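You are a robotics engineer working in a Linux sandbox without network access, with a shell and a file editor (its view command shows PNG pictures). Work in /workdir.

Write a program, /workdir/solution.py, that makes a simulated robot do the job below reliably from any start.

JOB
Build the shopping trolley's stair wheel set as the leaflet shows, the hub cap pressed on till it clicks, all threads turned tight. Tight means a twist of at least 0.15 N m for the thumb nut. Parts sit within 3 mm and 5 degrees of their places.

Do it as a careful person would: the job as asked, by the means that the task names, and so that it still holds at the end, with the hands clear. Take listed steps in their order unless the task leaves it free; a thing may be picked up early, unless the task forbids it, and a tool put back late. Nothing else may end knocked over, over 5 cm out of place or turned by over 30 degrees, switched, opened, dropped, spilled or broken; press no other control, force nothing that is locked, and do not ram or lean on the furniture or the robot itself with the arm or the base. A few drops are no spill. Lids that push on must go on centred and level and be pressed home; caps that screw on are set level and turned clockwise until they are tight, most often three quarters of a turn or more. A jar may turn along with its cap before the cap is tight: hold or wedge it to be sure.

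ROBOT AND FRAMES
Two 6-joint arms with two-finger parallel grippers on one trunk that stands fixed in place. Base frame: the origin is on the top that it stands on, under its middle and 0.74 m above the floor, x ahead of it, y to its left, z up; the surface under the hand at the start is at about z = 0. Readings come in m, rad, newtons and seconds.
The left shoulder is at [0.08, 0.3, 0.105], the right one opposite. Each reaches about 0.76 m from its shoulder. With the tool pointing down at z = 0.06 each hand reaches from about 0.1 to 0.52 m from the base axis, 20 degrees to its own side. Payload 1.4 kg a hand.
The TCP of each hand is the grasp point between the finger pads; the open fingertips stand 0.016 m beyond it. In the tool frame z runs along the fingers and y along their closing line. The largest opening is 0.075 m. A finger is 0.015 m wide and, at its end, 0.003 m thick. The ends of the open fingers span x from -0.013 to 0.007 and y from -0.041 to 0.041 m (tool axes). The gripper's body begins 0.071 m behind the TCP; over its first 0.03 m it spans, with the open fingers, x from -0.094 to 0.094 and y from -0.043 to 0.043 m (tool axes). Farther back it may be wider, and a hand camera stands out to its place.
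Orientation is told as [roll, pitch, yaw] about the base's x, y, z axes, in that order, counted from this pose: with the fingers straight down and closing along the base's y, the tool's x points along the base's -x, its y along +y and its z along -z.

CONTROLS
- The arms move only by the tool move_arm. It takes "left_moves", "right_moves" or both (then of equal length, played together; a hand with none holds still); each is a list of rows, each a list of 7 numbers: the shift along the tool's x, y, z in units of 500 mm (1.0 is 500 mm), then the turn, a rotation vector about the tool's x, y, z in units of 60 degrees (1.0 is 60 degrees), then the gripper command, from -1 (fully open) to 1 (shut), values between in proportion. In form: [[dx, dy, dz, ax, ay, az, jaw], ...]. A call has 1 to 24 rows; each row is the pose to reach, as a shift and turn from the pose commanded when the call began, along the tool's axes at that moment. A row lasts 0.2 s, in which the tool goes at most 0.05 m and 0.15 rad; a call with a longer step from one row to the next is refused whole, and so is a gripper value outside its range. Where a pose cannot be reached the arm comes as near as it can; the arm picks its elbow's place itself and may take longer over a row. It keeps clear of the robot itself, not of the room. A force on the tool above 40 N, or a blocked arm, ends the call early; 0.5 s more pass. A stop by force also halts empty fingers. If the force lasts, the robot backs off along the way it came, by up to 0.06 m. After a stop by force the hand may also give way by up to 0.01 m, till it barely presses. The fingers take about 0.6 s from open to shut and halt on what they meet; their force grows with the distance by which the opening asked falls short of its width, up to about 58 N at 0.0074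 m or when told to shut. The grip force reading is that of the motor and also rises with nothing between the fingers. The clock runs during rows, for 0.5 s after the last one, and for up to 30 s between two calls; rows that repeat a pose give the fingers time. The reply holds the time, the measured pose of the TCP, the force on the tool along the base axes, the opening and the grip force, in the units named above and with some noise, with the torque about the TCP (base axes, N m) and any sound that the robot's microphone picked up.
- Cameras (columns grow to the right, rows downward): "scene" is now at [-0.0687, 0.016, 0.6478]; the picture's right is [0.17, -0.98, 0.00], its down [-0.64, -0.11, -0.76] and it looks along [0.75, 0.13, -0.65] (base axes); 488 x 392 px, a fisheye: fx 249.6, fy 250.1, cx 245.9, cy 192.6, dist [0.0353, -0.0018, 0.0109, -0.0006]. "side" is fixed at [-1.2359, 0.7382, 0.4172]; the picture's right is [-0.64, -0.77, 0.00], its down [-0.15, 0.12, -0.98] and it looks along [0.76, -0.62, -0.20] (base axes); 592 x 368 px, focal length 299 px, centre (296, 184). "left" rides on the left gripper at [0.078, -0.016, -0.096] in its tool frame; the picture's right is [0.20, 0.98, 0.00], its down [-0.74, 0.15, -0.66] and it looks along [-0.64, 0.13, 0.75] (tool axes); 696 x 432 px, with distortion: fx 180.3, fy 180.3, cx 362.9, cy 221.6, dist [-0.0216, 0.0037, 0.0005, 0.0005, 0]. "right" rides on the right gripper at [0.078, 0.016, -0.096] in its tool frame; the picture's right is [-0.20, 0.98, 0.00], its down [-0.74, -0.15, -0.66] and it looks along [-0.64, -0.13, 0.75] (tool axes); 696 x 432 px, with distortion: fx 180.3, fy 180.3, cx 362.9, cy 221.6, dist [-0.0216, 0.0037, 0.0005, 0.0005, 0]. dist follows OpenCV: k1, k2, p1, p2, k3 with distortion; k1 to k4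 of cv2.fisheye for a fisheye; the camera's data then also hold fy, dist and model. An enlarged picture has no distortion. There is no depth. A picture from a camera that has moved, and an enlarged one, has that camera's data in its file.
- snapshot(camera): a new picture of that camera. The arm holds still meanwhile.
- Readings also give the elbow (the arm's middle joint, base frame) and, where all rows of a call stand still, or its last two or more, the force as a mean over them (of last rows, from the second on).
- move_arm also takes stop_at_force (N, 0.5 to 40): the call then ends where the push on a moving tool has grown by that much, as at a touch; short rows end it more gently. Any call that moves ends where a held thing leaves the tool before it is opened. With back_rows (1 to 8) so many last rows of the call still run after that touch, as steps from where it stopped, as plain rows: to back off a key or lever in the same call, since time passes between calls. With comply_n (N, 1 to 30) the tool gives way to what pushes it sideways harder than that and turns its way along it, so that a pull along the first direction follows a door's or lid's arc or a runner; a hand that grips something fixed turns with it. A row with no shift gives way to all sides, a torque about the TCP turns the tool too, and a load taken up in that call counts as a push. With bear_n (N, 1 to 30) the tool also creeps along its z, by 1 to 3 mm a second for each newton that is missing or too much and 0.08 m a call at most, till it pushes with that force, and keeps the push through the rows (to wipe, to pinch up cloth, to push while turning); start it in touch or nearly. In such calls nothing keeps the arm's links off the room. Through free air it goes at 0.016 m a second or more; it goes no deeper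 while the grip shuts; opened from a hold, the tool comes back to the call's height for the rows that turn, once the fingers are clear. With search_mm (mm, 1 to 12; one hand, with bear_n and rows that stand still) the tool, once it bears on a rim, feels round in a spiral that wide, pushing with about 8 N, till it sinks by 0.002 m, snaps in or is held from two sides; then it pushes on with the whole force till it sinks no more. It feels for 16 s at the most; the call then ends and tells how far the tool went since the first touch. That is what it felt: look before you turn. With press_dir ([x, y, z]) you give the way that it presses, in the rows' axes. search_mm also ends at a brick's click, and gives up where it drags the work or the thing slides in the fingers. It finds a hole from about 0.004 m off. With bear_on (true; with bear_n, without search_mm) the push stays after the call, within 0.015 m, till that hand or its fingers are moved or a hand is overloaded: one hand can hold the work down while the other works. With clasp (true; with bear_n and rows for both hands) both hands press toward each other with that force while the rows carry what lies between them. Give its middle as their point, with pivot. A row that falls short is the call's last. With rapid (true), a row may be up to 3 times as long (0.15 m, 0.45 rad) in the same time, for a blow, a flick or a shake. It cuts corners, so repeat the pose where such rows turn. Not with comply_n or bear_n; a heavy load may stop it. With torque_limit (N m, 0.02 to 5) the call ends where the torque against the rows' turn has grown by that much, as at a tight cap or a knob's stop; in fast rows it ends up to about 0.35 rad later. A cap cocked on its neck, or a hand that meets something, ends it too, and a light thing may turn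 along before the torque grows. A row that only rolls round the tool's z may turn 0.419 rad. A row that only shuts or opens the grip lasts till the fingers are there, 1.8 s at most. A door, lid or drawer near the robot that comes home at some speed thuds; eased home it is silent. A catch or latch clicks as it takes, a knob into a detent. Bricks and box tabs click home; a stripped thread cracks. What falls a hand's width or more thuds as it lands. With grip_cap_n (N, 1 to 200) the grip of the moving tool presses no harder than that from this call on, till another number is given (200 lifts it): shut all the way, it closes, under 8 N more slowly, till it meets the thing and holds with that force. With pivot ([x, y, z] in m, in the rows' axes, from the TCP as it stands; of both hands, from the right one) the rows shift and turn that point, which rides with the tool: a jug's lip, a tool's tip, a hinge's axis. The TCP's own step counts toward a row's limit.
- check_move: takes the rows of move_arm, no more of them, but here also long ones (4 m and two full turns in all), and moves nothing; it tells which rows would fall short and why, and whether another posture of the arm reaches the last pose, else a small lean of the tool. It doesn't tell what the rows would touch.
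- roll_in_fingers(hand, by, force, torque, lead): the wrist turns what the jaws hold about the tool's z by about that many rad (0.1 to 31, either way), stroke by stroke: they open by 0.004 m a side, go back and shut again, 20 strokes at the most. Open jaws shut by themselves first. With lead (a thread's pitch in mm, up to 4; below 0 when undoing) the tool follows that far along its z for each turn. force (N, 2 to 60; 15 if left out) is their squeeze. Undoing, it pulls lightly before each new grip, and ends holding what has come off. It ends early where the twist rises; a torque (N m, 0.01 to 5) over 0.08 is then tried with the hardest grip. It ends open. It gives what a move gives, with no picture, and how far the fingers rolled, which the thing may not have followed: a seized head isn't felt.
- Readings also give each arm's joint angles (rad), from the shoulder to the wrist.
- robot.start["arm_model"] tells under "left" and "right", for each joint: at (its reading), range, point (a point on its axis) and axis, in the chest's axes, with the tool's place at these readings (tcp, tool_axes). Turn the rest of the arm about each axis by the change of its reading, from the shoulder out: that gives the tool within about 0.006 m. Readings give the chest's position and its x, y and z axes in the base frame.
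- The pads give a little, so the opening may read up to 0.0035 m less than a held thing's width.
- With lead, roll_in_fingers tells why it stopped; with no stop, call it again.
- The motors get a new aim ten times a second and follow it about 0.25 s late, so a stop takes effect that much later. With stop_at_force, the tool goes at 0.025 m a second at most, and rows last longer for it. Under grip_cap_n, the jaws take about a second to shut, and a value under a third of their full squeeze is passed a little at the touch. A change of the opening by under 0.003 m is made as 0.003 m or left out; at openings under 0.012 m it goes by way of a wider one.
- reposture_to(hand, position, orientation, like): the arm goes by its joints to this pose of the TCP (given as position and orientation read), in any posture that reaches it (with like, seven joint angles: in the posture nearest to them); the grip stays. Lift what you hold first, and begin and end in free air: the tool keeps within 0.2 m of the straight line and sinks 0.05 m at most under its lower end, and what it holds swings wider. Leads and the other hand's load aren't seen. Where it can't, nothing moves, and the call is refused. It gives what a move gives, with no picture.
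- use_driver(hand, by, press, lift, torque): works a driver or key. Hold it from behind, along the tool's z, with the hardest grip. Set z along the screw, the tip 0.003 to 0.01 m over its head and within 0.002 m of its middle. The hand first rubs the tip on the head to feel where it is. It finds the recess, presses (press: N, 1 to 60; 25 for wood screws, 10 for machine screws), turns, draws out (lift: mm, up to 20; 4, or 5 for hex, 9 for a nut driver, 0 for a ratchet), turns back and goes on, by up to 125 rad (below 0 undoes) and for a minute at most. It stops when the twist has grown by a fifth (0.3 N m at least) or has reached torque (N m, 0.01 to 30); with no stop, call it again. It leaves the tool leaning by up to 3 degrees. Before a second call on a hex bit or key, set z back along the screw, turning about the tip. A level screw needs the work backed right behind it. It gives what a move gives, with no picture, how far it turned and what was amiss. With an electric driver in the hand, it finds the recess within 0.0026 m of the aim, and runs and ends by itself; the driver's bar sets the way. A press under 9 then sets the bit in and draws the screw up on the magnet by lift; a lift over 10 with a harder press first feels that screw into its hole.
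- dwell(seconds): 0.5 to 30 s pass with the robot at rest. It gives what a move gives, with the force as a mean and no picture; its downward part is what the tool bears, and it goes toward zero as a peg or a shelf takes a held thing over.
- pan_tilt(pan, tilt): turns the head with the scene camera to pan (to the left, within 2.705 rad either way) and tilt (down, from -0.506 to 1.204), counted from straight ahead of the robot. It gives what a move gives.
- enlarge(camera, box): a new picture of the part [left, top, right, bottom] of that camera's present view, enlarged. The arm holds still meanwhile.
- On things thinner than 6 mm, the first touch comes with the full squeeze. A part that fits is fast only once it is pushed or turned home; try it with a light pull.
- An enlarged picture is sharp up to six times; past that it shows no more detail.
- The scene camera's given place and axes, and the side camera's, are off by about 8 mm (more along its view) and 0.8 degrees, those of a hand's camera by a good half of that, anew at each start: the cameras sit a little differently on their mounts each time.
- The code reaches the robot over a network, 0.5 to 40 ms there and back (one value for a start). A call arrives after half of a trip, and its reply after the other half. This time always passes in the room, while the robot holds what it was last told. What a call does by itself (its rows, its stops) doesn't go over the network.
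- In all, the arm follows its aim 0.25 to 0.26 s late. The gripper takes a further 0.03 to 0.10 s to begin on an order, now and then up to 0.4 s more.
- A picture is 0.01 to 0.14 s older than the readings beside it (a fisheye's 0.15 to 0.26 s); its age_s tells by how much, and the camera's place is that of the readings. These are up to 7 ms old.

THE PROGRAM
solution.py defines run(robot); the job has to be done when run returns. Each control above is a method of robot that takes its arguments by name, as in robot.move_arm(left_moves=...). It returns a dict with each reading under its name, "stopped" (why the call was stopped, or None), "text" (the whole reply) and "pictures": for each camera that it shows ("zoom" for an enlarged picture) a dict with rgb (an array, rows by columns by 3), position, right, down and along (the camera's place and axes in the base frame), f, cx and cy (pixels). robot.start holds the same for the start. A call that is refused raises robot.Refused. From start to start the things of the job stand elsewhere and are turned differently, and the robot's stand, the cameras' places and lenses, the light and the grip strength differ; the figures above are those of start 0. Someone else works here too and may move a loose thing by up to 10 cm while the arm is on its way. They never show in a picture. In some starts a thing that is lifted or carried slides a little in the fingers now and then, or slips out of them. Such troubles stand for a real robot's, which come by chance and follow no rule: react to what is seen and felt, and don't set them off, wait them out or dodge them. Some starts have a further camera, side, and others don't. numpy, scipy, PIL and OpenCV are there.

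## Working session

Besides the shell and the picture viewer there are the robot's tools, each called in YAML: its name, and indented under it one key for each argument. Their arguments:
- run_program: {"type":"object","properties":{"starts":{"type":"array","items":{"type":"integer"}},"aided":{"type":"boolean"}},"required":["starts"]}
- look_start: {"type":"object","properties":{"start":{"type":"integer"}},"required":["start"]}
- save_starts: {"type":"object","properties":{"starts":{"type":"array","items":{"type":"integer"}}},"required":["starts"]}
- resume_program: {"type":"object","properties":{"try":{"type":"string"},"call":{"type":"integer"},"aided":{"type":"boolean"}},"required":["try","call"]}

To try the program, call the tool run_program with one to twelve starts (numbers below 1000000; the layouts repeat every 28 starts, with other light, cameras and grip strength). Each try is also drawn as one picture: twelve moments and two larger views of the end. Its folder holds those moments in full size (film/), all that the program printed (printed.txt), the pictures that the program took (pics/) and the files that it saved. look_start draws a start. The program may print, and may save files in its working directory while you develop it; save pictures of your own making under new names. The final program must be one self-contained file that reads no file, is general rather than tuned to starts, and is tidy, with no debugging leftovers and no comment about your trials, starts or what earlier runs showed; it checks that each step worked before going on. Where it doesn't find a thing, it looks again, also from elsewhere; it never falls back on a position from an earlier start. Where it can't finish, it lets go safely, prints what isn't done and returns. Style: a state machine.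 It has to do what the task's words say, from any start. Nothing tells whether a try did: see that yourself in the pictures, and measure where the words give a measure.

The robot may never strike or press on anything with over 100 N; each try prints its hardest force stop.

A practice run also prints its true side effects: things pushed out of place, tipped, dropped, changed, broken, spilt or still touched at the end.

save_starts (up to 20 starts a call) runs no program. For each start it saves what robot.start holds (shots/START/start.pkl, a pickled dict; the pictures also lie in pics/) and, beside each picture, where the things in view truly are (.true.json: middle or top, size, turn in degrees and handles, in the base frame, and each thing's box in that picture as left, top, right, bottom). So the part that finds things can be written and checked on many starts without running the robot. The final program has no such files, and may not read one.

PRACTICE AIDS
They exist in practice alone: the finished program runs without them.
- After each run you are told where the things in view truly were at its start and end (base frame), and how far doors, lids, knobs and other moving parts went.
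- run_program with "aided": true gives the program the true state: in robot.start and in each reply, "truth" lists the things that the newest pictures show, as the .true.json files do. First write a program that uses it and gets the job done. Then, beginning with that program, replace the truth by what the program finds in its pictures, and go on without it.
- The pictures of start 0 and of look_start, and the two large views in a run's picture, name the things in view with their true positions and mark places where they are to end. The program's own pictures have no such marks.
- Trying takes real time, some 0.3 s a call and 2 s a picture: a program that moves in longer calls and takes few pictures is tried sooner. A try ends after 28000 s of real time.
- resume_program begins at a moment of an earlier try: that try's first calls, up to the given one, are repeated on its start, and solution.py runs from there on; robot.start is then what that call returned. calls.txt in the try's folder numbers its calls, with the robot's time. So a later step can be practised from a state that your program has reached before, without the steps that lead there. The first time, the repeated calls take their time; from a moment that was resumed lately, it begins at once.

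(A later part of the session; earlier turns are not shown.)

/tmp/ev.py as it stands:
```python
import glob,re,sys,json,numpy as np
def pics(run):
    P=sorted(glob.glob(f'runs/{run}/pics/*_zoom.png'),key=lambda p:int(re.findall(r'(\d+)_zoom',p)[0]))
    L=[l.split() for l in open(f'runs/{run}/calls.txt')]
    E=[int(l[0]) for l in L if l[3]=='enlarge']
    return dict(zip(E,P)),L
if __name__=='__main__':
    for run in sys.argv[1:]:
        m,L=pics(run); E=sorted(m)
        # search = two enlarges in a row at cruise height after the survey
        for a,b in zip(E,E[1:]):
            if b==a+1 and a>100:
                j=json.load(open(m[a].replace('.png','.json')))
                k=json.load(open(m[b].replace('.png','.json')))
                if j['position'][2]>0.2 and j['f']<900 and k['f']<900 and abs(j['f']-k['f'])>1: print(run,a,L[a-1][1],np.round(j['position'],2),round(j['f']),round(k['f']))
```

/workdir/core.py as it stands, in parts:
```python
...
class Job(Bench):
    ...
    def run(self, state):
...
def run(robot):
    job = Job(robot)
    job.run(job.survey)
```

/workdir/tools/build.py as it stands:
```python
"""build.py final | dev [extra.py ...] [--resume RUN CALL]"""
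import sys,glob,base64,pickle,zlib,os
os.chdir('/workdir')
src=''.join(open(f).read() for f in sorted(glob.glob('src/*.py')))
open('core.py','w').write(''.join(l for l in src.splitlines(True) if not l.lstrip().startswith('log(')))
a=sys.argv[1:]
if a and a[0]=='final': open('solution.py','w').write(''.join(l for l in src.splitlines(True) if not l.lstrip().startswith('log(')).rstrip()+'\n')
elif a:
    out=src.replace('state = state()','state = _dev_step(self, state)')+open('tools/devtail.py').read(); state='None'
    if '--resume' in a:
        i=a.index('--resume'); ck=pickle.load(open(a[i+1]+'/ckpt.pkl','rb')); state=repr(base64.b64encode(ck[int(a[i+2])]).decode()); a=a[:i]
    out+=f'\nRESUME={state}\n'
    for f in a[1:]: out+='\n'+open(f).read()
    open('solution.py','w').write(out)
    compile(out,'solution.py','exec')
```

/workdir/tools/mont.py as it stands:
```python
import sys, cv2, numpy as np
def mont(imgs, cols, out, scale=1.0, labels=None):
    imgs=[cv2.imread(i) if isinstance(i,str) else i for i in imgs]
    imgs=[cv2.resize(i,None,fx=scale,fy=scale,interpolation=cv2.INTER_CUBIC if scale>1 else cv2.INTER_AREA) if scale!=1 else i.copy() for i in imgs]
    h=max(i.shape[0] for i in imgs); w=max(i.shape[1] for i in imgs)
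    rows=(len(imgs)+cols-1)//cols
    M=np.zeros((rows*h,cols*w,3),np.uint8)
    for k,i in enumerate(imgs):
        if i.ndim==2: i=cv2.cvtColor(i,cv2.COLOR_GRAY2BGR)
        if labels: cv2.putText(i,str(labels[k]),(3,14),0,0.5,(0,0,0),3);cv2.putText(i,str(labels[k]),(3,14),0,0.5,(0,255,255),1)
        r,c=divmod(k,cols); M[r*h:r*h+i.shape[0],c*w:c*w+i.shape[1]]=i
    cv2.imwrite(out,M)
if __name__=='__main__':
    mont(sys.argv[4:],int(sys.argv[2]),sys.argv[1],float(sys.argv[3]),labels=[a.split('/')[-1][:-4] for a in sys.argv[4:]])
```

```bash
cd /workdir; python3 - <<'EOF'
import sys,subprocess; sys.path.insert(0,'/tmp')
from ev import pics
f=[]
for r,cs in (('214',(389,390)),('219',(335,338)),('213',(323,324))):
    m,L=pics('043_start'+r); f+=[m[c] for c in cs]
subprocess.run(['python3','tools/mont.py','view/a.png','2','0.7']+f)
EOF
```

```text
(no output)
```

View /workdir/view/a.png

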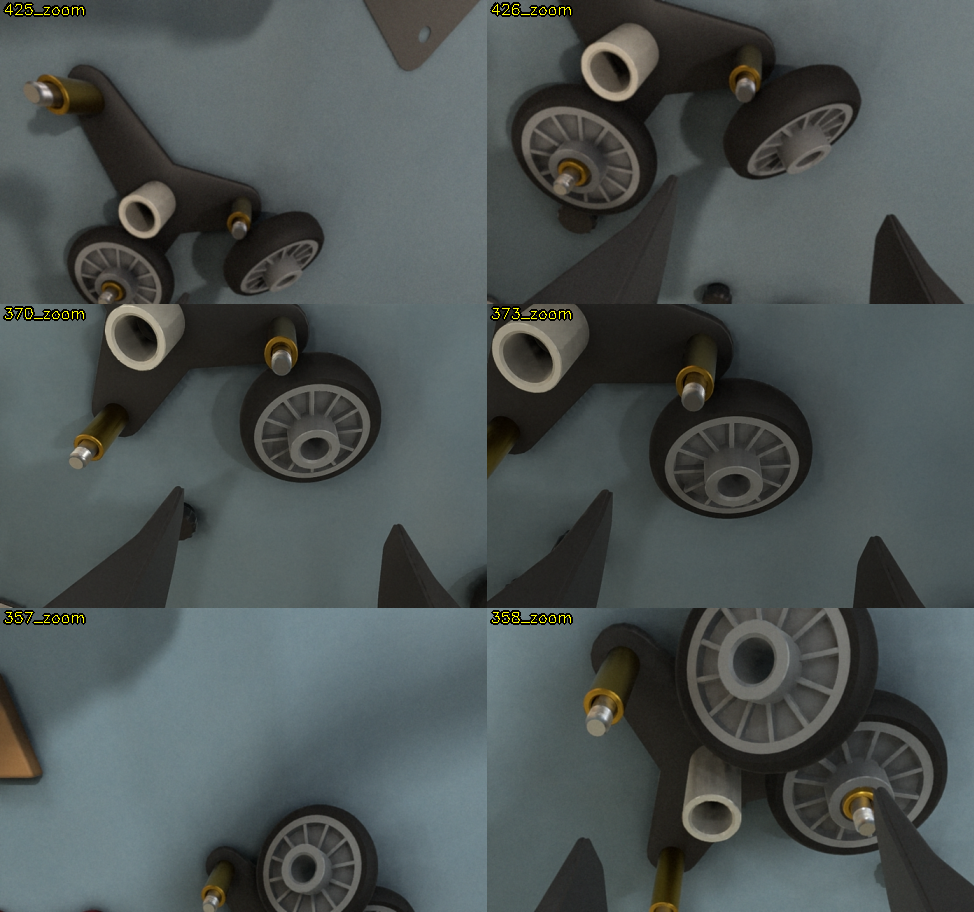

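```bash
cd /workdir; python3 tools/build.py final; python3 tools/lint.py solution.py; diff tools/solution_039.py solution.py; cp solution.py tools/solution_044.py; rm -rf /tmp/src_044; cp -r src /tmp/src_044
```

```text
unused []
undefined []
attr set never read ['__doc__']
local unused edges {'eye'}
long []
341a342
> BOARD = 12.0    # the height of the peg board on which the tubes stand
345,346c346,347
< SPACER_TUBE = Kind("spacer tube", WHITE, [(SPACER, HOME)], [raised(HOME, 7)], 19, 24, 24, stand=12)
< BRASS_BUSH = Kind("brass bush", BRASS, [(BUSH, HOME)], on_pins(7), 64, 14, 26, stand=12)
---
> SPACER_TUBE = Kind("spacer tube", WHITE, [(SPACER, HOME)], [raised(HOME, 7)], 19, 24, 24, BOARD)
> BRASS_BUSH = Kind("brass bush", BRASS, [(BUSH, HOME)], on_pins(7), 64, 14, 26, BOARD)
352a354
> PLATES = [AXLE_PLATE, OUTER_PLATE]
390c392,396
<     """Whether two things are too near each other to be both real."""
---
>     """Whether two things are too near each other to be both real. A tube or a wheel may well have
>     dropped between the arms of a plate."""
>     if (other.kind in PLATES and one.kind.standing.stand
>             or other.carried and one.kind is TROLLEY_WHEEL):
>         return any(overlap(one, Thing(part.kind, other.pose @ part.pose)) for part in other.carried)
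1127c1133,1134
<     def over_board(self, pose):
---
>     def ground(self, pose):
>         """The height of what is under a place: the peg board, a plate or the table."""
1129c1136,1139
<         return any(apart((one + other) / 2, pose) < 24 for one, other in product(pegs, pegs))
---
>         if any(apart((one + other) / 2, pose) < 24 for one, other in product(pegs, pegs)):
>             return BOARD
>         return Star.height * any(covers(thing.kind, (inv(thing.pose) @ level(pose))[:3, 3], 0)
>                                  for thing in self.loose + [self.axle] if thing.kind in PLATES)
1159c1169,1170
<         if kind.lies:   # on the table, on the peg board or aslant between them
---
>         stands = {kind.standing.stand, 0}
>         if kind.lies:   # flat on whatever is under it, or aslant
1160a1172
>             stands.add(Star.height)
1165c1177
<                 for stand in {kind.standing.stand, 0}]
---
>                 for stand in stands]
1167,1168c1179,1180
<             fits = [one for one in fits
<                     if (one.pose[2, 3] > 6) == self.over_board(one.pose)] or fits
---
>             fits = [one for one, stand in zip(fits, stands)
>                     if self.ground(one.pose) == stand] or fits
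1312,1313c1324,1325
<         """Plans to set down, well in the open, a part that is held so. A tube that is laid down has
<         to leave room for the steep grip. Gives None if there is no such place."""
---
>         """Plans to set down, well in the open, a part that is held so. A tube that is laid down
>         needs a new place, with room for the steep grip. Gives None if there is no such place."""
1329c1341,1342
<             if (all(self.has_room(place @ one, self.width, 45, 8.0, 0.0) for one in grips[::-1])
---
>             if (not (kind.lies and apart(place, self.taken.place) < 30)
>                     and all(self.has_room(place @ one, self.width, 45, 8.0) for one in grips[::-1])
1446,1447c1459
<         plates = [next((lead for lead in self.leads if lead.kind is kind), None)
<                   for kind in (AXLE_PLATE, OUTER_PLATE)]
---
>         plates = [next((lead for lead in self.leads if lead.kind is kind), None) for kind in PLATES]
1548,1549c1560
<         self.part = min(parts, key=lambda thing: (not thing.laid, thing.kind.lies,
<                                                   norm(thing.pose[:2, 3] - self.arm.base)))
---
>         self.part = min(parts, key=self.rank)
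1550a1562,1567
> 
>     def rank(self, part):
>         """The nearest part is taken first. A fallen tube has most room if it is taken before the
>         others where it lies at the set, and after them where it lies elsewhere."""
>         order = part.kind.lies * np.sign(apart(part.pose, self.axle.pose) - 100)
>         return not part.laid, order, norm(part.pose[:2, 3] - self.arm.base)
```

run_program:
  starts: [1016,1024,1025,1026,1027,1028,1029,1030,1031,1032,1033,1034]
  aided: false

```text
start 1016: the program ran to its end; ended at 1241 s after 1061 calls; force stops 0; side effects: none; picture: runs/044_start1016/film.png
truly, at the start (base frame, m): axle plate middle [0.229, 0.309, 0.032], turned -111.0 degrees; spacer tube middle [0.197, 0.039, 0.033], turned -164.0 degrees; brass bush middle [0.156, 0.183, 0.033], turned -164.0 degrees; trolley wheel middle [0.263, 0.488, 0.02], turned -178.0 degrees; brass bush middle [0.169, 0.137, 0.033], turned -164.0 degrees; trolley wheel middle [0.219, 0.598, 0.02], turned -160.0 degrees; brass bush middle [0.182, 0.091, 0.033], turned -164.0 degrees; trolley wheel middle [0.406, 0.576, 0.02], turned 179.0 degrees; outer plate middle [0.338, 0.126, 0.01], turned -89.0 degrees; thumb nut middle [0.376, 0.455, 0.009], turned -168.0 degrees; thumb nut middle [0.377, 0.301, 0.009], turned -174.0 degrees; thumb nut middle [0.43, 0.434, 0.009], turned 168.0 degrees; hub cap middle [0.294, 0.009, 0.008], turned 143.0 degrees; centre post middle [0.42, -0.305, 0.04], turned 180.0 degrees; flan mould middle [0.35, -0.26, 0.025], turned 180.0 degrees; carrying knob middle [0.43, -0.22, 0.011], turned -180.0 degrees
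truly, at the end (base frame, m): axle plate middle [0.255, 0.334, 0.032], turned 31.0 degrees; spacer tube middle [0.263, 0.321, 0.028], turned 22.0 degrees; brass bush middle [0.233, 0.268, 0.028], turned 5.0 degrees; trolley wheel middle [0.233, 0.268, 0.028], turned -75.0 degrees; brass bush middle [0.323, 0.321, 0.028], turned 21.0 degrees; trolley wheel middle [0.323, 0.321, 0.027], turned -93.0 degrees; brass bush middle [0.233, 0.373, 0.028], turned 26.0 degrees; trolley wheel middle [0.232, 0.373, 0.027], turned -163.0 degrees; outer plate middle [0.255, 0.334, 0.058], turned 31.0 degrees; thumb nut middle [0.323, 0.321, 0.064], turned 19.0 degrees; thumb nut middle [0.233, 0.268, 0.064], turned 82.0 degrees; thumb nut middle [0.232, 0.372, 0.064], turned -157.0 degrees; hub cap middle [0.263, 0.32, 0.065], turned -161.0 degrees; leaflet middle [0.588, 0.373, 0.133], turned -95.0 degrees; centre post middle [0.42, -0.305, 0.04], turned 180.0 degrees; flan mould middle [0.35, -0.26, 0.025], turned 180.0 degrees
A thumb nut is tight: it holds 0.26 N m.
A thumb nut is tight: it holds 0.30 N m.
A thumb nut is tight: it holds 0.30 N m.

start 1024: the program ran to its end; ended at 1225 s after 1076 calls; force stops 0; side effects: none; picture: runs/044_start1024/film.png
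truly, at the start (base frame, m): axle plate middle [0.284, 0.276, 0.032], turned -81.0 degrees; spacer tube middle [0.171, 0.028, 0.033], turned -173.0 degrees; brass bush middle [0.153, 0.177, 0.033], turned -173.0 degrees; trolley wheel middle [0.215, 0.461, 0.02], turned 160.0 degrees; brass bush middle [0.159, 0.13, 0.033], turned -173.0 degrees; trolley wheel middle [0.176, 0.568, 0.02], turned -180.0 degrees; brass bush middle [0.165, 0.082, 0.033], turned -173.0 degrees; trolley wheel middle [0.339, 0.573, 0.02], turned 168.0 degrees; outer plate middle [0.342, 0.102, 0.01], turned -92.0 degrees; thumb nut middle [0.418, 0.354, 0.009], turned 175.0 degrees; thumb nut middle [0.302, 0.485, 0.009], turned -165.0 degrees; hub cap middle [0.237, -0.017, 0.008], turned 176.0 degrees; centre post middle [0.42, -0.305, 0.04], turned 180.0 degrees; flan mould middle [0.35, -0.26, 0.025], turned 180.0 degrees; carrying knob middle [0.43, -0.22, 0.011], turned -180.0 degrees; flan mould middle [0.35, -0.17, 0.025], turned 180.0 degrees
truly, at the end (base frame, m): axle plate middle [0.271, 0.255, 0.032], turned 151.0 degrees; spacer tube middle [0.279, 0.269, 0.028], turned 121.0 degrees; trolley wheel middle [0.251, 0.217, 0.027], turned -18.0 degrees; trolley wheel middle [0.339, 0.271, 0.027], turned -8.0 degrees; trolley wheel middle [0.248, 0.321, 0.027], turned -27.0 degrees; outer plate middle [0.272, 0.256, 0.058], turned 151.0 degrees; thumb nut middle [0.248, 0.32, 0.064], turned 106.0 degrees; thumb nut middle [0.339, 0.27, 0.064], turned 147.0 degrees; thumb nut middle [0.25, 0.216, 0.064], turned 127.0 degrees; hub cap middle [0.279, 0.269, 0.065], turned -130.0 degrees; leaflet middle [0.592, 0.225, 0.133], turned -81.0 degrees; centre post middle [0.42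, -0.305, 0.04], turned 180.0 degrees; flan mould middle [0.35, -0.26, 0.025], turned 180.0 degrees; flan mould middle [0.26, -0.26, 0.025], turned 180.0 degrees; flan mould middle [0.35, -0.17, 0.025], turned 180.0 degrees; carrying knob middle [0.43, -0.22, 0.011], turned -180.0 degrees
A thumb nut is tight: it holds 0.35 N m.
A thumb nut is tight: it holds 0.30 N m.
A thumb nut is tight: it holds 0.32 N m.

start 1025: the program ran to its end; ended at 1201 s after 1075 calls; force stops 0; side effects: none; picture: runs/044_start1025/film.png
truly, at the start (base frame, m): axle plate middle [0.301, -0.203, 0.032], turned -99.0 degrees; spacer tube middle [0.252, -0.531, 0.033], turned -164.0 degrees; brass bush middle [0.21, -0.387, 0.033], turned -164.0 degrees; trolley wheel middle [0.131, -0.061, 0.02], turned -160.0 degrees; brass bush middle [0.223, -0.433, 0.033], turned -164.0 degrees; trolley wheel middle [0.26, 0.077, 0.02], turned 168.0 degrees; brass bush middle [0.237, -0.479, 0.033], turned -164.0 degrees; trolley wheel middle [0.372, 0.045, 0.02], turned 168.0 degrees; outer plate middle [0.376, -0.383, 0.01], turned -81.0 degrees; thumb nut middle [0.43, -0.106, 0.009], turned -170.0 degrees; thumb nut middle [0.285, -0.021, 0.009], turned 178.0 degrees; thumb nut middle [0.317, -0.08, 0.009], turned 157.0 degrees; hub cap middle [0.359, -0.494, 0.008], turned -169.0 degrees; flan mould middle [0.26, -0.67, 0.025], turned 180.0 degrees; flan mould middle [0.26, -0.76, 0.025], turned 180.0 degrees; flan mould middle [0.35, -0.67, 0.025], turned 180.0 degrees
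truly, at the end (base frame, m): axle plate middle [0.271, -0.206, 0.032], turned 132.0 degrees; spacer tube middle [0.282, -0.197, 0.028], turned 132.0 degrees; trolley wheel middle [0.339, -0.215, 0.027], turned 34.0 degrees; trolley wheel middle [0.268, -0.137, 0.027], turned -60.0 degrees; trolley wheel middle [0.237, -0.236, 0.028], turned 10.0 degrees; outer plate middle [0.27, -0.206, 0.058], turned 132.0 degrees; thumb nut middle [0.238, -0.236, 0.064], turned 151.0 degrees; thumb nut middle [0.269, -0.137, 0.064], turned 117.0 degrees; thumb nut middle [0.339, -0.214, 0.064], turned 126.0 degrees; hub cap middle [0.282, -0.196, 0.065], turned -112.0 degrees; leaflet middle [0.596, -0.159, 0.133], turned -86.0 degrees; peg board middle [0.232, -0.462, 0.012], turned -74.0 degrees
A thumb nut is tight: it holds 0.29 N m.
In 'tighten': the helper's fingers are not on their nut.
In 'arrange': the axle plate is not to be seen.
A thumb nut is tight: it holds 0.29 N m.
A thumb nut is tight: it holds 0.28 N m.

start 1026: the program ran to its end; ended at 822 s after 973 calls; force stops 2, the hardest at 45 N; side effects: none; picture: runs/044_start1026/film.png
truly, at the start (base frame, m): axle plate middle [0.234, 0.333, 0.032], turned -83.0 degrees; spacer tube middle [0.207, 0.031, 0.033], turned 179.0 degrees; brass bush middle [0.211, 0.181, 0.033], turned 179.0 degrees; trolley wheel middle [0.264, 0.462, 0.02], turned 179.0 degrees; brass bush middle [0.21, 0.133, 0.033], turned 179.0 degrees; trolley wheel middle [0.216, 0.582, 0.02], turned -179.0 degrees; brass bush middle [0.209, 0.085, 0.033], turned 179.0 degrees; trolley wheel middle [0.365, 0.551, 0.02], turned -164.0 degrees; outer plate middle [0.388, 0.099, 0.01], turned -87.0 degrees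; thumb nut middle [0.372, 0.47, 0.009], turned 179.0 degrees; thumb nut middle [0.441, 0.373, 0.009], turned -164.0 degrees; thumb nut middle [0.365, 0.346, 0.009], turned 171.0 degrees; hub cap middle [0.368, -0.038, 0.008], turned 177.0 degrees; centre post middle [0.42, -0.305, 0.04], turned 180.0 degrees; flan mould middle [0.35, -0.26, 0.025], turned 180.0 degrees; carrying knob middle [0.43, -0.22, 0.011], turned -180.0 degrees
truly, at the end (base frame, m): axle plate middle [0.268, 0.321, 0.032], turned -90.0 degrees; spacer tube middle [0.253, 0.321, 0.028], turned -124.0 degrees; trolley wheel middle [0.312, 0.321, 0.028], turned 143.0 degrees; trolley wheel middle [0.222, 0.373, 0.027], turned 143.0 degrees; trolley wheel middle [0.222, 0.269, 0.027], turned 159.0 degrees; outer plate middle [0.268, 0.322, 0.059], turned -90.0 degrees; thumb nut middle [0.222, 0.373, 0.071], turned 92.0 degrees; thumb nut middle [0.221, 0.459, 0.009], turned -155.0 degrees; thumb nut middle [0.312, 0.322, 0.07], turned 83.0 degrees; hub cap middle [0.368, -0.038, 0.008], turned 177.0 degrees; leaflet middle [0.597, 0.23, 0.133], turned -97.0 degrees; centre post middle [0.42, -0.305, 0.04], turned 180.0 degrees; flan mould middle [0.35, -0.26, 0.025], turned 180.0 degrees; peg board middle [0.209, 0.103, 0.012], turned -91.0 degrees; flan mould middle [0.26, -0.26, 0.025], turned 180.0 degrees; flan mould middle [0.35, -0.17, 0.025], turned 180.0 degrees
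In 'reach_nut': a nut has come off.
In 'align': the axle plate is not to be seen.
In 'align': the axle plate is not to be seen.
In 'align': the axle plate is not to be seen.
In 'align': stopped in row 2 (left hand): the force on the tool passed its limit at 45 N (the readings are from after the stop); the commanded pose is now the measured one.
In 'bring': stopped in row 3 (left hand): the force on the tool passed its limit at 40 N (the readings are from after the stop); the commanded pose is now the measured one.
In 'align': the axle plate is not to be seen.
Not done: one thumb nut is not put on.
Not done: one thumb nut is not put on.
Not done: one hub cap is not put on.
Not done: one thumb nut is not tight.

start 1027: the program ran to its end; ended at 1206 s after 1061 calls; force stops 0; side effects: none; picture: runs/044_start1027/film.png
truly, at the start (base frame, m): axle plate middle [0.32, 0.274, 0.032], turned -87.0 degrees; spacer tube middle [0.172, -0.016, 0.033], turned 168.0 degrees; brass bush middle [0.203, 0.131, 0.033], turned 168.0 degrees; trolley wheel middle [0.144, 0.425, 0.02], turned -154.0 degrees; brass bush middle [0.193, 0.084, 0.033], turned 168.0 degrees; trolley wheel middle [0.239, 0.602, 0.02], turned -173.0 degrees; brass bush middle [0.183, 0.037, 0.033], turned 168.0 degrees; trolley wheel middle [0.364, 0.549, 0.02], turned 152.0 degrees; outer plate middle [0.366, 0.117, 0.01], turned -84.0 degrees; thumb nut middle [0.26, 0.394, 0.009], turned -175.0 degrees; thumb nut middle [0.261, 0.478, 0.009], turned 171.0 degrees; thumb nut middle [0.406, 0.439, 0.009], turned 164.0 degrees; hub cap middle [0.467, 0.011, 0.008], turned -167.0 degrees; centre post middle [0.42, -0.305, 0.04], turned 180.0 degrees; flan mould middle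 [0.35, -0.26, 0.025], turned 180.0 degrees; carrying knob middle [0.43, -0.22, 0.011], turned -180.0 degrees
truly, at the end (base frame, m): axle plate middle [0.307, 0.254, 0.032], turned 153.0 degrees; spacer tube middle [0.314, 0.268, 0.028], turned 117.0 degrees; trolley wheel middle [0.287, 0.215, 0.027], turned 26.0 degrees; trolley wheel middle [0.373, 0.271, 0.027], turned 14.0 degrees; trolley wheel middle [0.281, 0.318, 0.028], turned -29.0 degrees; outer plate middle [0.307, 0.255, 0.058], turned 153.0 degrees; thumb nut middle [0.287, 0.214, 0.064], turned 138.0 degrees; thumb nut middle [0.374, 0.271, 0.064], turned 16.0 degrees; thumb nut middle [0.281, 0.318, 0.064], turned 100.0 degrees; hub cap middle [0.314, 0.268, 0.065], turned -138.0 degrees; leaflet middle [0.567, 0.389, 0.133], turned -89.0 degrees; centre post middle [0.42, -0.305, 0.04], turned 180.0 degrees; flan mould middle [0.35, -0.26, 0.025], turned 180.0 degrees; flan mould middle [0.35, -0.17, 0.025], turned 180.0 degrees; flan mould middle [0.26, -0.26, 0.025], turned 180.0 degrees; carrying knob middle [0.43, -0.22, 0.011], turned -180.0 degrees
In 'approach': the wheel is no longer where it was.
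A thumb nut is tight: it holds 0.40 N m.
A thumb nut is tight: it holds 0.30 N m.
A thumb nut is tight: it holds 0.27 N m.

start 1028: the program ran to its end; ended at 1289 s after 1117 calls; force stops 0; side effects: none; picture: runs/044_start1028/film.png
truly, at the start (base frame, m): axle plate middle [0.296, 0.284, 0.032], turned -96.0 degrees; spacer tube middle [0.183, 0.079, 0.033], turned -161.0 degrees; brass bush middle [0.133, 0.221, 0.033], turned -161.0 degrees; trolley wheel middle [0.19, 0.422, 0.02], turned 160.0 degrees; brass bush middle [0.149, 0.176, 0.033], turned -161.0 degrees; trolley wheel middle [0.254, 0.627, 0.02], turned 152.0 degrees; brass bush middle [0.165, 0.13, 0.033], turned -161.0 degrees; trolley wheel middle [0.48, 0.528, 0.02], turned 166.0 degrees; outer plate middle [0.304, 0.115, 0.01], turned -73.0 degrees; thumb nut middle [0.316, 0.394, 0.009], turned -147.0 degrees; thumb nut middle [0.3, 0.449, 0.009], turned 165.0 degrees; thumb nut middle [0.397, 0.498, 0.009], turned -174.0 degrees; hub cap middle [0.31, -0.03, 0.008], turned 178.0 degrees; centre post middle [0.42, -0.305, 0.04], turned 180.0 degrees; flan mould middle [0.35, -0.26, 0.025], turned 180.0 degrees; carrying knob middle [0.43, -0.22, 0.011], turned -180.0 degrees
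truly, at the end (base frame, m): axle plate middle [0.291, 0.27, 0.032], turned 159.0 degrees; spacer tube middle [0.297, 0.285, 0.028], turned 155.0 degrees; trolley wheel middle [0.276, 0.229, 0.027], turned 4.0 degrees; trolley wheel middle [0.356, 0.294, 0.027], turned -2.0 degrees; trolley wheel middle [0.259, 0.331, 0.027], turned -81.0 degrees; outer plate middle [0.291, 0.27, 0.058], turned 159.0 degrees; thumb nut middle [0.275, 0.229, 0.064], turned -176.0 degrees; thumb nut middle [0.356, 0.294, 0.064], turned 140.0 degrees; thumb nut middle [0.259, 0.331, 0.064], turned 135.0 degrees; hub cap middle [0.297, 0.285, 0.065], turned -132.0 degrees; leaflet middle [0.594, 0.197, 0.133], turned -92.0 degrees; centre post middle [0.42, -0.305, 0.04], turned 180.0 degrees; flan mould middle [0.35, -0.26, 0.025], turned 180.0 degrees; leaflet middle [0.604, -0.44, 0.133], turned -90.0 degrees; carrying knob middle [0.43, -0.22, 0.011], turned -180.0 degrees; flan mould middle [0.26, -0.26, 0.025], turned 180.0 degrees
In 'approach': the outer plate is no longer where it was.
A thumb nut is tight: it holds 0.28 N m.
A thumb nut is tight: it holds 0.37 N m.
A thumb nut is tight: it holds 0.33 N m.

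start 1029: the program ran to its end; ended at 1239 s after 1105 calls; force stops 0; side effects: none; picture: runs/044_start1029/film.png
truly, at the start (base frame, m): axle plate middle [0.23, 0.189, 0.032], turned -69.0 degrees; spacer tube middle [0.11, -0.098, 0.033], turned 146.0 degrees; brass bush middle [0.193, 0.027, 0.033], turned 146.0 degrees; trolley wheel middle [0.242, 0.374, 0.02], turned -163.0 degrees; brass bush middle [0.167, -0.013, 0.033], turned 146.0 degrees; trolley wheel middle [0.242, 0.507, 0.02], turned 170.0 degrees; brass bush middle [0.14, -0.053, 0.033], turned 146.0 degrees; trolley wheel middle [0.357, 0.497, 0.02], turned 166.0 degrees; outer plate middle [0.403, 0.016, 0.01], turned -81.0 degrees; thumb nut middle [0.444, 0.258, 0.009], turned 163.0 degrees; thumb nut middle [0.321, 0.359, 0.009], turned 176.0 degrees; thumb nut middle [0.395, 0.275, 0.009], turned -165.0 degrees; hub cap middle [0.433, -0.119, 0.008], turned 145.0 degrees; flan mould middle [0.35, -0.27, 0.025], turned 180.0 degrees; carrying knob middle [0.43, -0.32, 0.011], turned -180.0 degrees; flan mould middle [0.35, -0.36, 0.025], turned 180.0 degrees
truly, at the end (base frame, m): axle plate middle [0.227, 0.151, 0.032], turned 151.0 degrees; spacer tube middle [0.234, 0.164, 0.028], turned 93.0 degrees; trolley wheel middle [0.205, 0.112, 0.027], turned 46.0 degrees; trolley wheel middle [0.295, 0.165, 0.027], turned 19.0 degrees; trolley wheel middle [0.203, 0.215, 0.027], turned -17.0 degrees; outer plate middle [0.227, 0.15, 0.058], turned 151.0 degrees; thumb nut middle [0.203, 0.215, 0.064], turned 118.0 degrees; thumb nut middle [0.205, 0.111, 0.064], turned 135.0 degrees; thumb nut middle [0.294, 0.165, 0.064], turned -179.0 degrees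; hub cap middle [0.234, 0.164, 0.065], turned 153.0 degrees; leaflet middle [0.613, 0.302, 0.133], turned -86.0 degrees; flan mould middle [0.35, -0.27, 0.025], turned 180.0 degrees; flan mould middle [0.35, -0.36, 0.025], turned 180.0 degrees; flan mould middle [0.26, -0.27, 0.025], turned 180.0 degrees; centre post middle [0.42, -0.405, 0.04], turned 180.0 degrees; flan mould middle [0.26, -0.36, 0.025], turned 180.0 degrees
A thumb nut is tight: it holds 0.29 N m.
A thumb nut is tight: it holds 0.31 N m.
A thumb nut is tight: it holds 0.30 N m.
In 'push_home': the place is out of the left arm's reach.

start 1030: the program ran to its end; ended at 1323 s after 1184 calls; force stops 0; side effects: none; picture: runs/044_start1030/film.png
truly, at the start (base frame, m): axle plate middle [0.335, 0.302, 0.032], turned -83.0 degrees; spacer tube middle [0.139, 0.037, 0.033], turned 179.0 degrees; brass bush middle [0.143, 0.187, 0.033], turned 179.0 degrees; trolley wheel middle [0.217, 0.48, 0.02], turned -158.0 degrees; brass bush middle [0.142, 0.139, 0.033], turned 179.0 degrees; trolley wheel middle [0.168, 0.612, 0.02], turned 146.0 degrees; brass bush middle [0.141, 0.091, 0.033], turned 179.0 degrees; trolley wheel middle [0.345, 0.552, 0.02], turned 148.0 degrees; outer plate middle [0.29, 0.111, 0.01], turned -108.0 degrees; thumb nut middle [0.372, 0.455, 0.009], turned -165.0 degrees; thumb nut middle [0.369, 0.406, 0.009], turned -171.0 degrees; thumb nut middle [0.425, 0.409, 0.009], turned 178.0 degrees; hub cap middle [0.435, 0.013, 0.008], turned -172.0 degrees; centre post middle [0.42, -0.305, 0.04], turned 180.0 degrees; flan mould middle [0.35, -0.26, 0.025], turned 180.0 degrees; carrying knob middle [0.43, -0.22, 0.011], turned -180.0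 degrees
truly, at the end (base frame, m): axle plate middle [0.308, 0.29, 0.032], turned 156.0 degrees; spacer tube middle [0.314, 0.304, 0.028], turned 47.0 degrees; trolley wheel middle [0.29, 0.248, 0.027], turned 35.0 degrees; brass bush middle [0.374, 0.31, 0.028], turned 133.0 degrees; trolley wheel middle [0.374, 0.311, 0.028], turned -33.0 degrees; brass bush middle [0.279, 0.352, 0.028], turned 115.0 degrees; trolley wheel middle [0.279, 0.353, 0.027], turned -26.0 degrees; outer plate middle [0.309, 0.29, 0.058], turned 156.0 degrees; thumb nut middle [0.374, 0.31, 0.064], turned 161.0 degrees; thumb nut middle [0.29, 0.249, 0.064], turned 152.0 degrees; thumb nut middle [0.279, 0.352, 0.064], turned 128.0 degrees; hub cap middle [0.315, 0.304, 0.065], turned 140.0 degrees; leaflet middle [0.587, 0.27, 0.133], turned -89.0 degrees; flan mould middle [0.35, -0.26, 0.025], turned 180.0 degrees; centre post middle [0.42, -0.305, 0.04], turned 180.0 degrees; flan mould middle [0.26, -0.26, 0.025], turned 180.0 degrees
In 'bring': stopped in row 18 (left hand): the held thing left the tool; the commanded pose is now the measured one.
In 'approach': the outer plate is no longer where it was.
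A thumb nut is tight: it holds 0.32 N m.
A thumb nut is tight: it holds 0.32 N m.
A thumb nut is tight: it holds 0.36 N m.

start 1031: the program ran to its end; ended at 1253 s after 1084 calls; force stops 0; side effects: none; picture: runs/044_start1031/film.png
truly, at the start (base frame, m): axle plate middle [0.222, 0.309, 0.032], turned -105.0 degrees; spacer tube middle [0.21, 0.021, 0.033], turned -152.0 degrees; brass bush middle [0.14, 0.154, 0.033], turned -152.0 degrees; trolley wheel middle [0.245, 0.456, 0.02], turned 176.0 degrees; brass bush middle [0.163, 0.111, 0.033], turned -152.0 degrees; trolley wheel middle [0.255, 0.631, 0.02], turned 155.0 degrees; brass bush middle [0.185, 0.069, 0.033], turned -152.0 degrees; trolley wheel middle [0.424, 0.555, 0.02], turned -176.0 degrees; outer plate middle [0.384, 0.118, 0.01], turned -70.0 degrees; thumb nut middle [0.412, 0.366, 0.009], turned 178.0 degrees; thumb nut middle [0.353, 0.374, 0.009], turned 154.0 degrees; thumb nut middle [0.477, 0.37, 0.009], turned -151.0 degrees; hub cap middle [0.33, -0.056, 0.008], turned 172.0 degrees; centre post middle [0.42, -0.305, 0.04], turned 180.0 degrees; flan mould middle [0.35, -0.26, 0.025], turned 180.0 degrees; carrying knob middle [0.43, -0.22, 0.011], turned -180.0 degrees
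truly, at the end (base frame, m): axle plate middle [0.258, 0.294, 0.032], turned 164.0 degrees; spacer tube middle [0.263, 0.308, 0.028], turned 164.0 degrees; trolley wheel middle [0.322, 0.322, 0.027], turned 46.0 degrees; trolley wheel middle [0.221, 0.352, 0.027], turned -6.0 degrees; trolley wheel middle [0.246, 0.25, 0.027], turned -43.0 degrees; outer plate middle [0.258, 0.294, 0.058], turned 164.0 degrees; thumb nut middle [0.221, 0.351, 0.064], turned 146.0 degrees; thumb nut middle [0.321, 0.323, 0.064], turned 145.0 degrees; thumb nut middle [0.246, 0.251, 0.064], turned -161.0 degrees; hub cap middle [0.262, 0.309, 0.065], turned 170.0 degrees; leaflet middle [0.63, 0.236, 0.133], turned -93.0 degrees; flan mould middle [0.35, -0.26, 0.025], turned 180.0 degrees; centre post middle [0.42, -0.305, 0.04], turned 180.0 degrees; flan mould middle [0.35, -0.17, 0.025], turned 180.0 degrees; flan mould middle [0.26, -0.26, 0.025], turned 180.0 degrees; carrying knob middle [0.43, -0.22, 0.011], turned -180.0 degrees
A thumb nut is tight: it holds 0.34 N m.
A thumb nut is tight: it holds 0.31 N m.
A thumb nut is tight: it holds 0.35 N m.

start 1032: the program ran to its end; ended at 1206 s after 1055 calls; force stops 0; side effects: none; picture: runs/044_start1032/film.png
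truly, at the start (base frame, m): axle plate middle [0.282, 0.286, 0.032], turned -106.0 degrees; spacer tube middle [0.165, 0.045, 0.033], turned 179.0 degrees; brass bush middle [0.167, 0.195, 0.033], turned 179.0 degrees; trolley wheel middle [0.179, 0.434, 0.02], turned -170.0 degrees; brass bush middle [0.166, 0.147, 0.033], turned 179.0 degrees; trolley wheel middle [0.238, 0.578, 0.02], turned -166.0 degrees; brass bush middle [0.166, 0.099, 0.033], turned 179.0 degrees; trolley wheel middle [0.356, 0.606, 0.02], turned -160.0 degrees; outer plate middle [0.347, 0.116, 0.01], turned -82.0 degrees; thumb nut middle [0.333, 0.488, 0.009], turned 171.0 degrees; thumb nut middle [0.362, 0.438, 0.009], turned 157.0 degrees; thumb nut middle [0.399, 0.357, 0.009], turned 175.0 degrees; hub cap middle [0.397, -0.031, 0.008], turned -164.0 degrees; centre post middle [0.42, -0.305, 0.04], turned 180.0 degrees; flan mould middle [0.35, -0.26, 0.025], turned 180.0 degrees; carrying knob middle [0.43, -0.22, 0.011], turned -180.0 degrees
truly, at the end (base frame, m): axle plate middle [0.266, 0.299, 0.032], turned 35.0 degrees; spacer tube middle [0.274, 0.287, 0.028], turned 26.0 degrees; brass bush middle [0.249, 0.232, 0.028], turned 5.0 degrees; trolley wheel middle [0.249, 0.232, 0.028], turned -68.0 degrees; brass bush middle [0.335, 0.291, 0.028], turned 15.0 degrees; trolley wheel middle [0.335, 0.291, 0.027], turned -103.0 degrees; brass bush middle [0.24, 0.336, 0.028], turned 20.0 degrees; trolley wheel middle [0.239, 0.335, 0.027], turned -72.0 degrees; outer plate middle [0.266, 0.299, 0.058], turned 35.0 degrees; thumb nut middle [0.334, 0.291, 0.064], turned -3.0 degrees; thumb nut middle [0.249, 0.232, 0.064], turned 31.0 degrees; thumb nut middle [0.24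, 0.336, 0.064], turned 43.0 degrees; hub cap middle [0.275, 0.287, 0.065], turned 168.0 degrees; leaflet middle [0.556, 0.298, 0.133], turned -93.0 degrees; centre post middle [0.42, -0.305, 0.04], turned 180.0 degrees; flan mould middle [0.35, -0.26, 0.025], turned 180.0 degrees
A thumb nut is tight: it holds 0.30 N m.
A thumb nut is tight: it holds 0.28 N m.
A thumb nut is tight: it holds 0.34 N m.

start 1033: the program ran to its end; ended at 1245 s after 1096 calls; force stops 0; side effects: none; picture: runs/044_start1033/film.png
truly, at the start (base frame, m): axle plate middle [0.305, 0.171, 0.032], turned -88.0 degrees; spacer tube middle [0.186, 0.029, 0.033], turned -146.0 degrees; brass bush middle [0.102, 0.153, 0.033], turned -146.0 degrees; trolley wheel middle [0.253, 0.375, 0.02], turned 153.0 degrees; brass bush middle [0.129, 0.113, 0.033], turned -146.0 degrees; trolley wheel middle [0.225, 0.488, 0.02], turned 165.0 degrees; brass bush middle [0.156, 0.074, 0.033], turned -146.0 degrees; trolley wheel middle [0.446, 0.479, 0.02], turned -172.0 degrees; outer plate middle [0.306, 0.016, 0.01], turned -96.0 degrees; thumb nut middle [0.365, 0.35, 0.009], turned 160.0 degrees; thumb nut middle [0.421, 0.21, 0.009], turned 162.0 degrees; thumb nut middle [0.452, 0.304, 0.009], turned 145.0 degrees; hub cap middle [0.432, -0.064, 0.008], turned 157.0 degrees; flan mould middle [0.35, -0.27, 0.025], turned 180.0 degrees; carrying knob middle [0.43, -0.32, 0.011], turned -180.0 degrees; flan mould middle [0.35, -0.36, 0.025], turned 180.0 degrees
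truly, at the end (base frame, m): axle plate middle [0.285, 0.149, 0.032], turned 152.0 degrees; spacer tube middle [0.292, 0.162, 0.028], turned 138.0 degrees; trolley wheel middle [0.263, 0.109, 0.027], turned 2.0 degrees; trolley wheel middle [0.353, 0.164, 0.028], turned -7.0 degrees; trolley wheel middle [0.261, 0.214, 0.027], turned -18.0 degrees; outer plate middle [0.285, 0.148, 0.058], turned 152.0 degrees; thumb nut middle [0.264, 0.109, 0.064], turned 131.0 degrees; thumb nut middle [0.352, 0.164, 0.064], turned 152.0 degrees; thumb nut middle [0.261, 0.213, 0.064], turned -2.0 degrees; hub cap middle [0.292, 0.162, 0.065], turned 90.0 degrees; leaflet middle [0.611, 0.244, 0.133], turned -88.0 degrees; flan mould middle [0.35, -0.27, 0.025], turned 180.0 degrees; flan mould middle [0.35, -0.36, 0.025], turned 180.0 degrees; flan mould middle [0.26, -0.27, 0.025], turned 180.0 degrees; carrying knob middle [0.43, -0.32, 0.011], turned -180.0 degrees; flan mould middle [0.26, -0.36, 0.025], turned 180.0 degrees
A thumb nut is tight: it holds 0.28 N m.
A thumb nut is tight: it holds 0.29 N m.
A thumb nut is tight: it holds 0.30 N m.
In 'unhold': stopped in row 6 (left hand): the arm was blocked (arm near the other arm); the commanded pose is now the measured one.
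In 'approach': the hub cap is no longer where it was.

start 1034: the program ran to its end; ended at 1260 s after 1099 calls; force stops 0; side effects: none; picture: runs/044_start1034/film.png
truly, at the start (base frame, m): axle plate middle [0.25, 0.299, 0.032], turned -78.0 degrees; spacer tube middle [0.21, 0.012, 0.033], turned -143.0 degrees; brass bush middle [0.12, 0.132, 0.033], turned -143.0 degrees; trolley wheel middle [0.195, 0.454, 0.02], turned -173.0 degrees; brass bush middle [0.149, 0.094, 0.033], turned -143.0 degrees; trolley wheel middle [0.139, 0.569, 0.02], turned -159.0 degrees; brass bush middle [0.178, 0.056, 0.033], turned -143.0 degrees; trolley wheel middle [0.351, 0.606, 0.02], turned -155.0 degrees; outer plate middle [0.335, 0.123, 0.01], turned -88.0 degrees; thumb nut middle [0.286, 0.418, 0.009], turned -151.0 degrees; thumb nut middle [0.401, 0.37, 0.009], turned 178.0 degrees; thumb nut middle [0.352, 0.345, 0.009], turned -171.0 degrees; hub cap middle [0.293, -0.05, 0.008], turned 148.0 degrees; centre post middle [0.42, -0.305, 0.04], turned 180.0 degrees; flan mould middle [0.35, -0.26, 0.025], turned 180.0 degrees; carrying knob middle [0.43, -0.22, 0.011], turned -180.0 degrees
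truly, at the end (base frame, m): axle plate middle [0.276, 0.28, 0.032], turned 153.0 degrees; spacer tube middle [0.283, 0.294, 0.028], turned 169.0 degrees; trolley wheel middle [0.255, 0.241, 0.028], turned 20.0 degrees; trolley wheel middle [0.343, 0.297, 0.027], turned 29.0 degrees; trolley wheel middle [0.251, 0.344, 0.027], turned 24.0 degrees; outer plate middle [0.276, 0.28, 0.058], turned 153.0 degrees; thumb nut middle [0.255, 0.24, 0.064], turned 165.0 degrees; thumb nut middle [0.25, 0.344, 0.064], turned 134.0 degrees; thumb nut middle [0.343, 0.296, 0.064], turned 150.0 degrees; hub cap middle [0.283, 0.293, 0.065], turned -125.0 degrees; leaflet middle [0.589, 0.188, 0.133], turned -80.0 degrees; centre post middle [0.42, -0.305, 0.04], turned 180.0 degrees; flan mould middle [0.35, -0.26, 0.025], turned 180.0 degrees; flan mould middle [0.26, -0.26, 0.025], turned 180.0 degrees; flan mould middle [0.35, -0.17, 0.025], turned 180.0 degrees; carrying knob middle [0.43, -0.22, 0.011], turned -180.0 degrees
A thumb nut is tight: it holds 0.27 N m.
A thumb nut is tight: it holds 0.26 N m.
A thumb nut is tight: it holds 0.34 N m.
In 'approach': the hub cap is no longer where it was.
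```

```bash
cd /workdir; awk 'NR>=455 && NR<=640 {printf "%s:%d%s ", $1,$2,substr($4,1,1)}' runs/044_start1026/calls.txt; echo; ls runs/044_start1026 runs/044_start1026/film
```

```text
455:448m 456:449m 457:450m 458:452m 459:452e 460:452c 461:455m 462:455e 463:456m 464:457m 465:457e 466:459m 467:460m 468:461m 469:464m 470:464e 471:464c 472:464c 473:464c 474:464c 475:464c 476:464c 477:464c 478:464c 479:464c 480:464c 481:464c 482:469m 483:469e 484:469e 485:471m 486:471e 487:472m 488:472e 489:473m 490:473e 491:473e 492:474m 493:475m 494:476m 495:477m 496:478m 497:479m 498:484m 499:485m 500:486m 501:487m 502:487e 503:487e 504:488m 505:490m 506:490e 507:490c 508:490c 509:490c 510:490c 511:490c 512:490c 513:490c 514:490c 515:490c 516:490c 517:490c 518:496m 519:499m 520:499e 521:500m 522:501m 523:503m 524:504m 525:508m 526:509m 527:509e 528:513m 529:514m 530:515m 531:516m 532:520m 533:521m 534:521e 535:522m 536:522c 537:528m 538:529m 539:530m 540:530e 541:531m 542:531e 543:533m 544:533m 545:535m 546:537m 547:537e 548:537c 549:537c 550:537c 551:537c 552:537c 553:537c 554:537c 555:537c 556:538c 557:538c 558:538c 559:543m 560:543e 561:543e 562:544m 563:544e 564:545m 565:545e 566:546e 567:547m 568:548m 569:548m 570:549m 571:555m 572:555m 573:556m 574:557m 575:557e 576:557e 577:558m 578:560m 579:560e 580:560c 581:560c 582:560c 583:560c 584:560c 585:560c 586:560c 587:560c 588:560c 589:560c 590:560c 591:566m 592:569m 593:569e 594:570m 595:571m 596:572m 597:573m 598:574m 599:578m 600:578e 601:579e 602:583m 603:584p 604:584e 605:586p 606:586e 607:587p 608:587e 609:589p 610:589e 611:590p 612:590e 613:591p 614:591e 615:593p 616:593e 617:595p 618:595e 619:597c 620:601m 621:601e 622:601c 623:602m 624:602e 625:602c 626:604m 627:604e 628:604c 629:608m 630:608e 631:612m 632:613p 633:613e 634:614p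 635:614e 636:616p 637:616e 638:617p 639:617e 640:619p 
runs/044_start1026:
calls.txt
film
film.png
pics
printed.txt
solution.py

runs/044_start1026/film:
00_0s.png
01_48s.png
02_87s.png
03_112s.png
04_158s.png
05_199s.png
06_278s.png
07_342s.png
08_470s.png
09_585s.png
10_761s.png
11_822s.png
```

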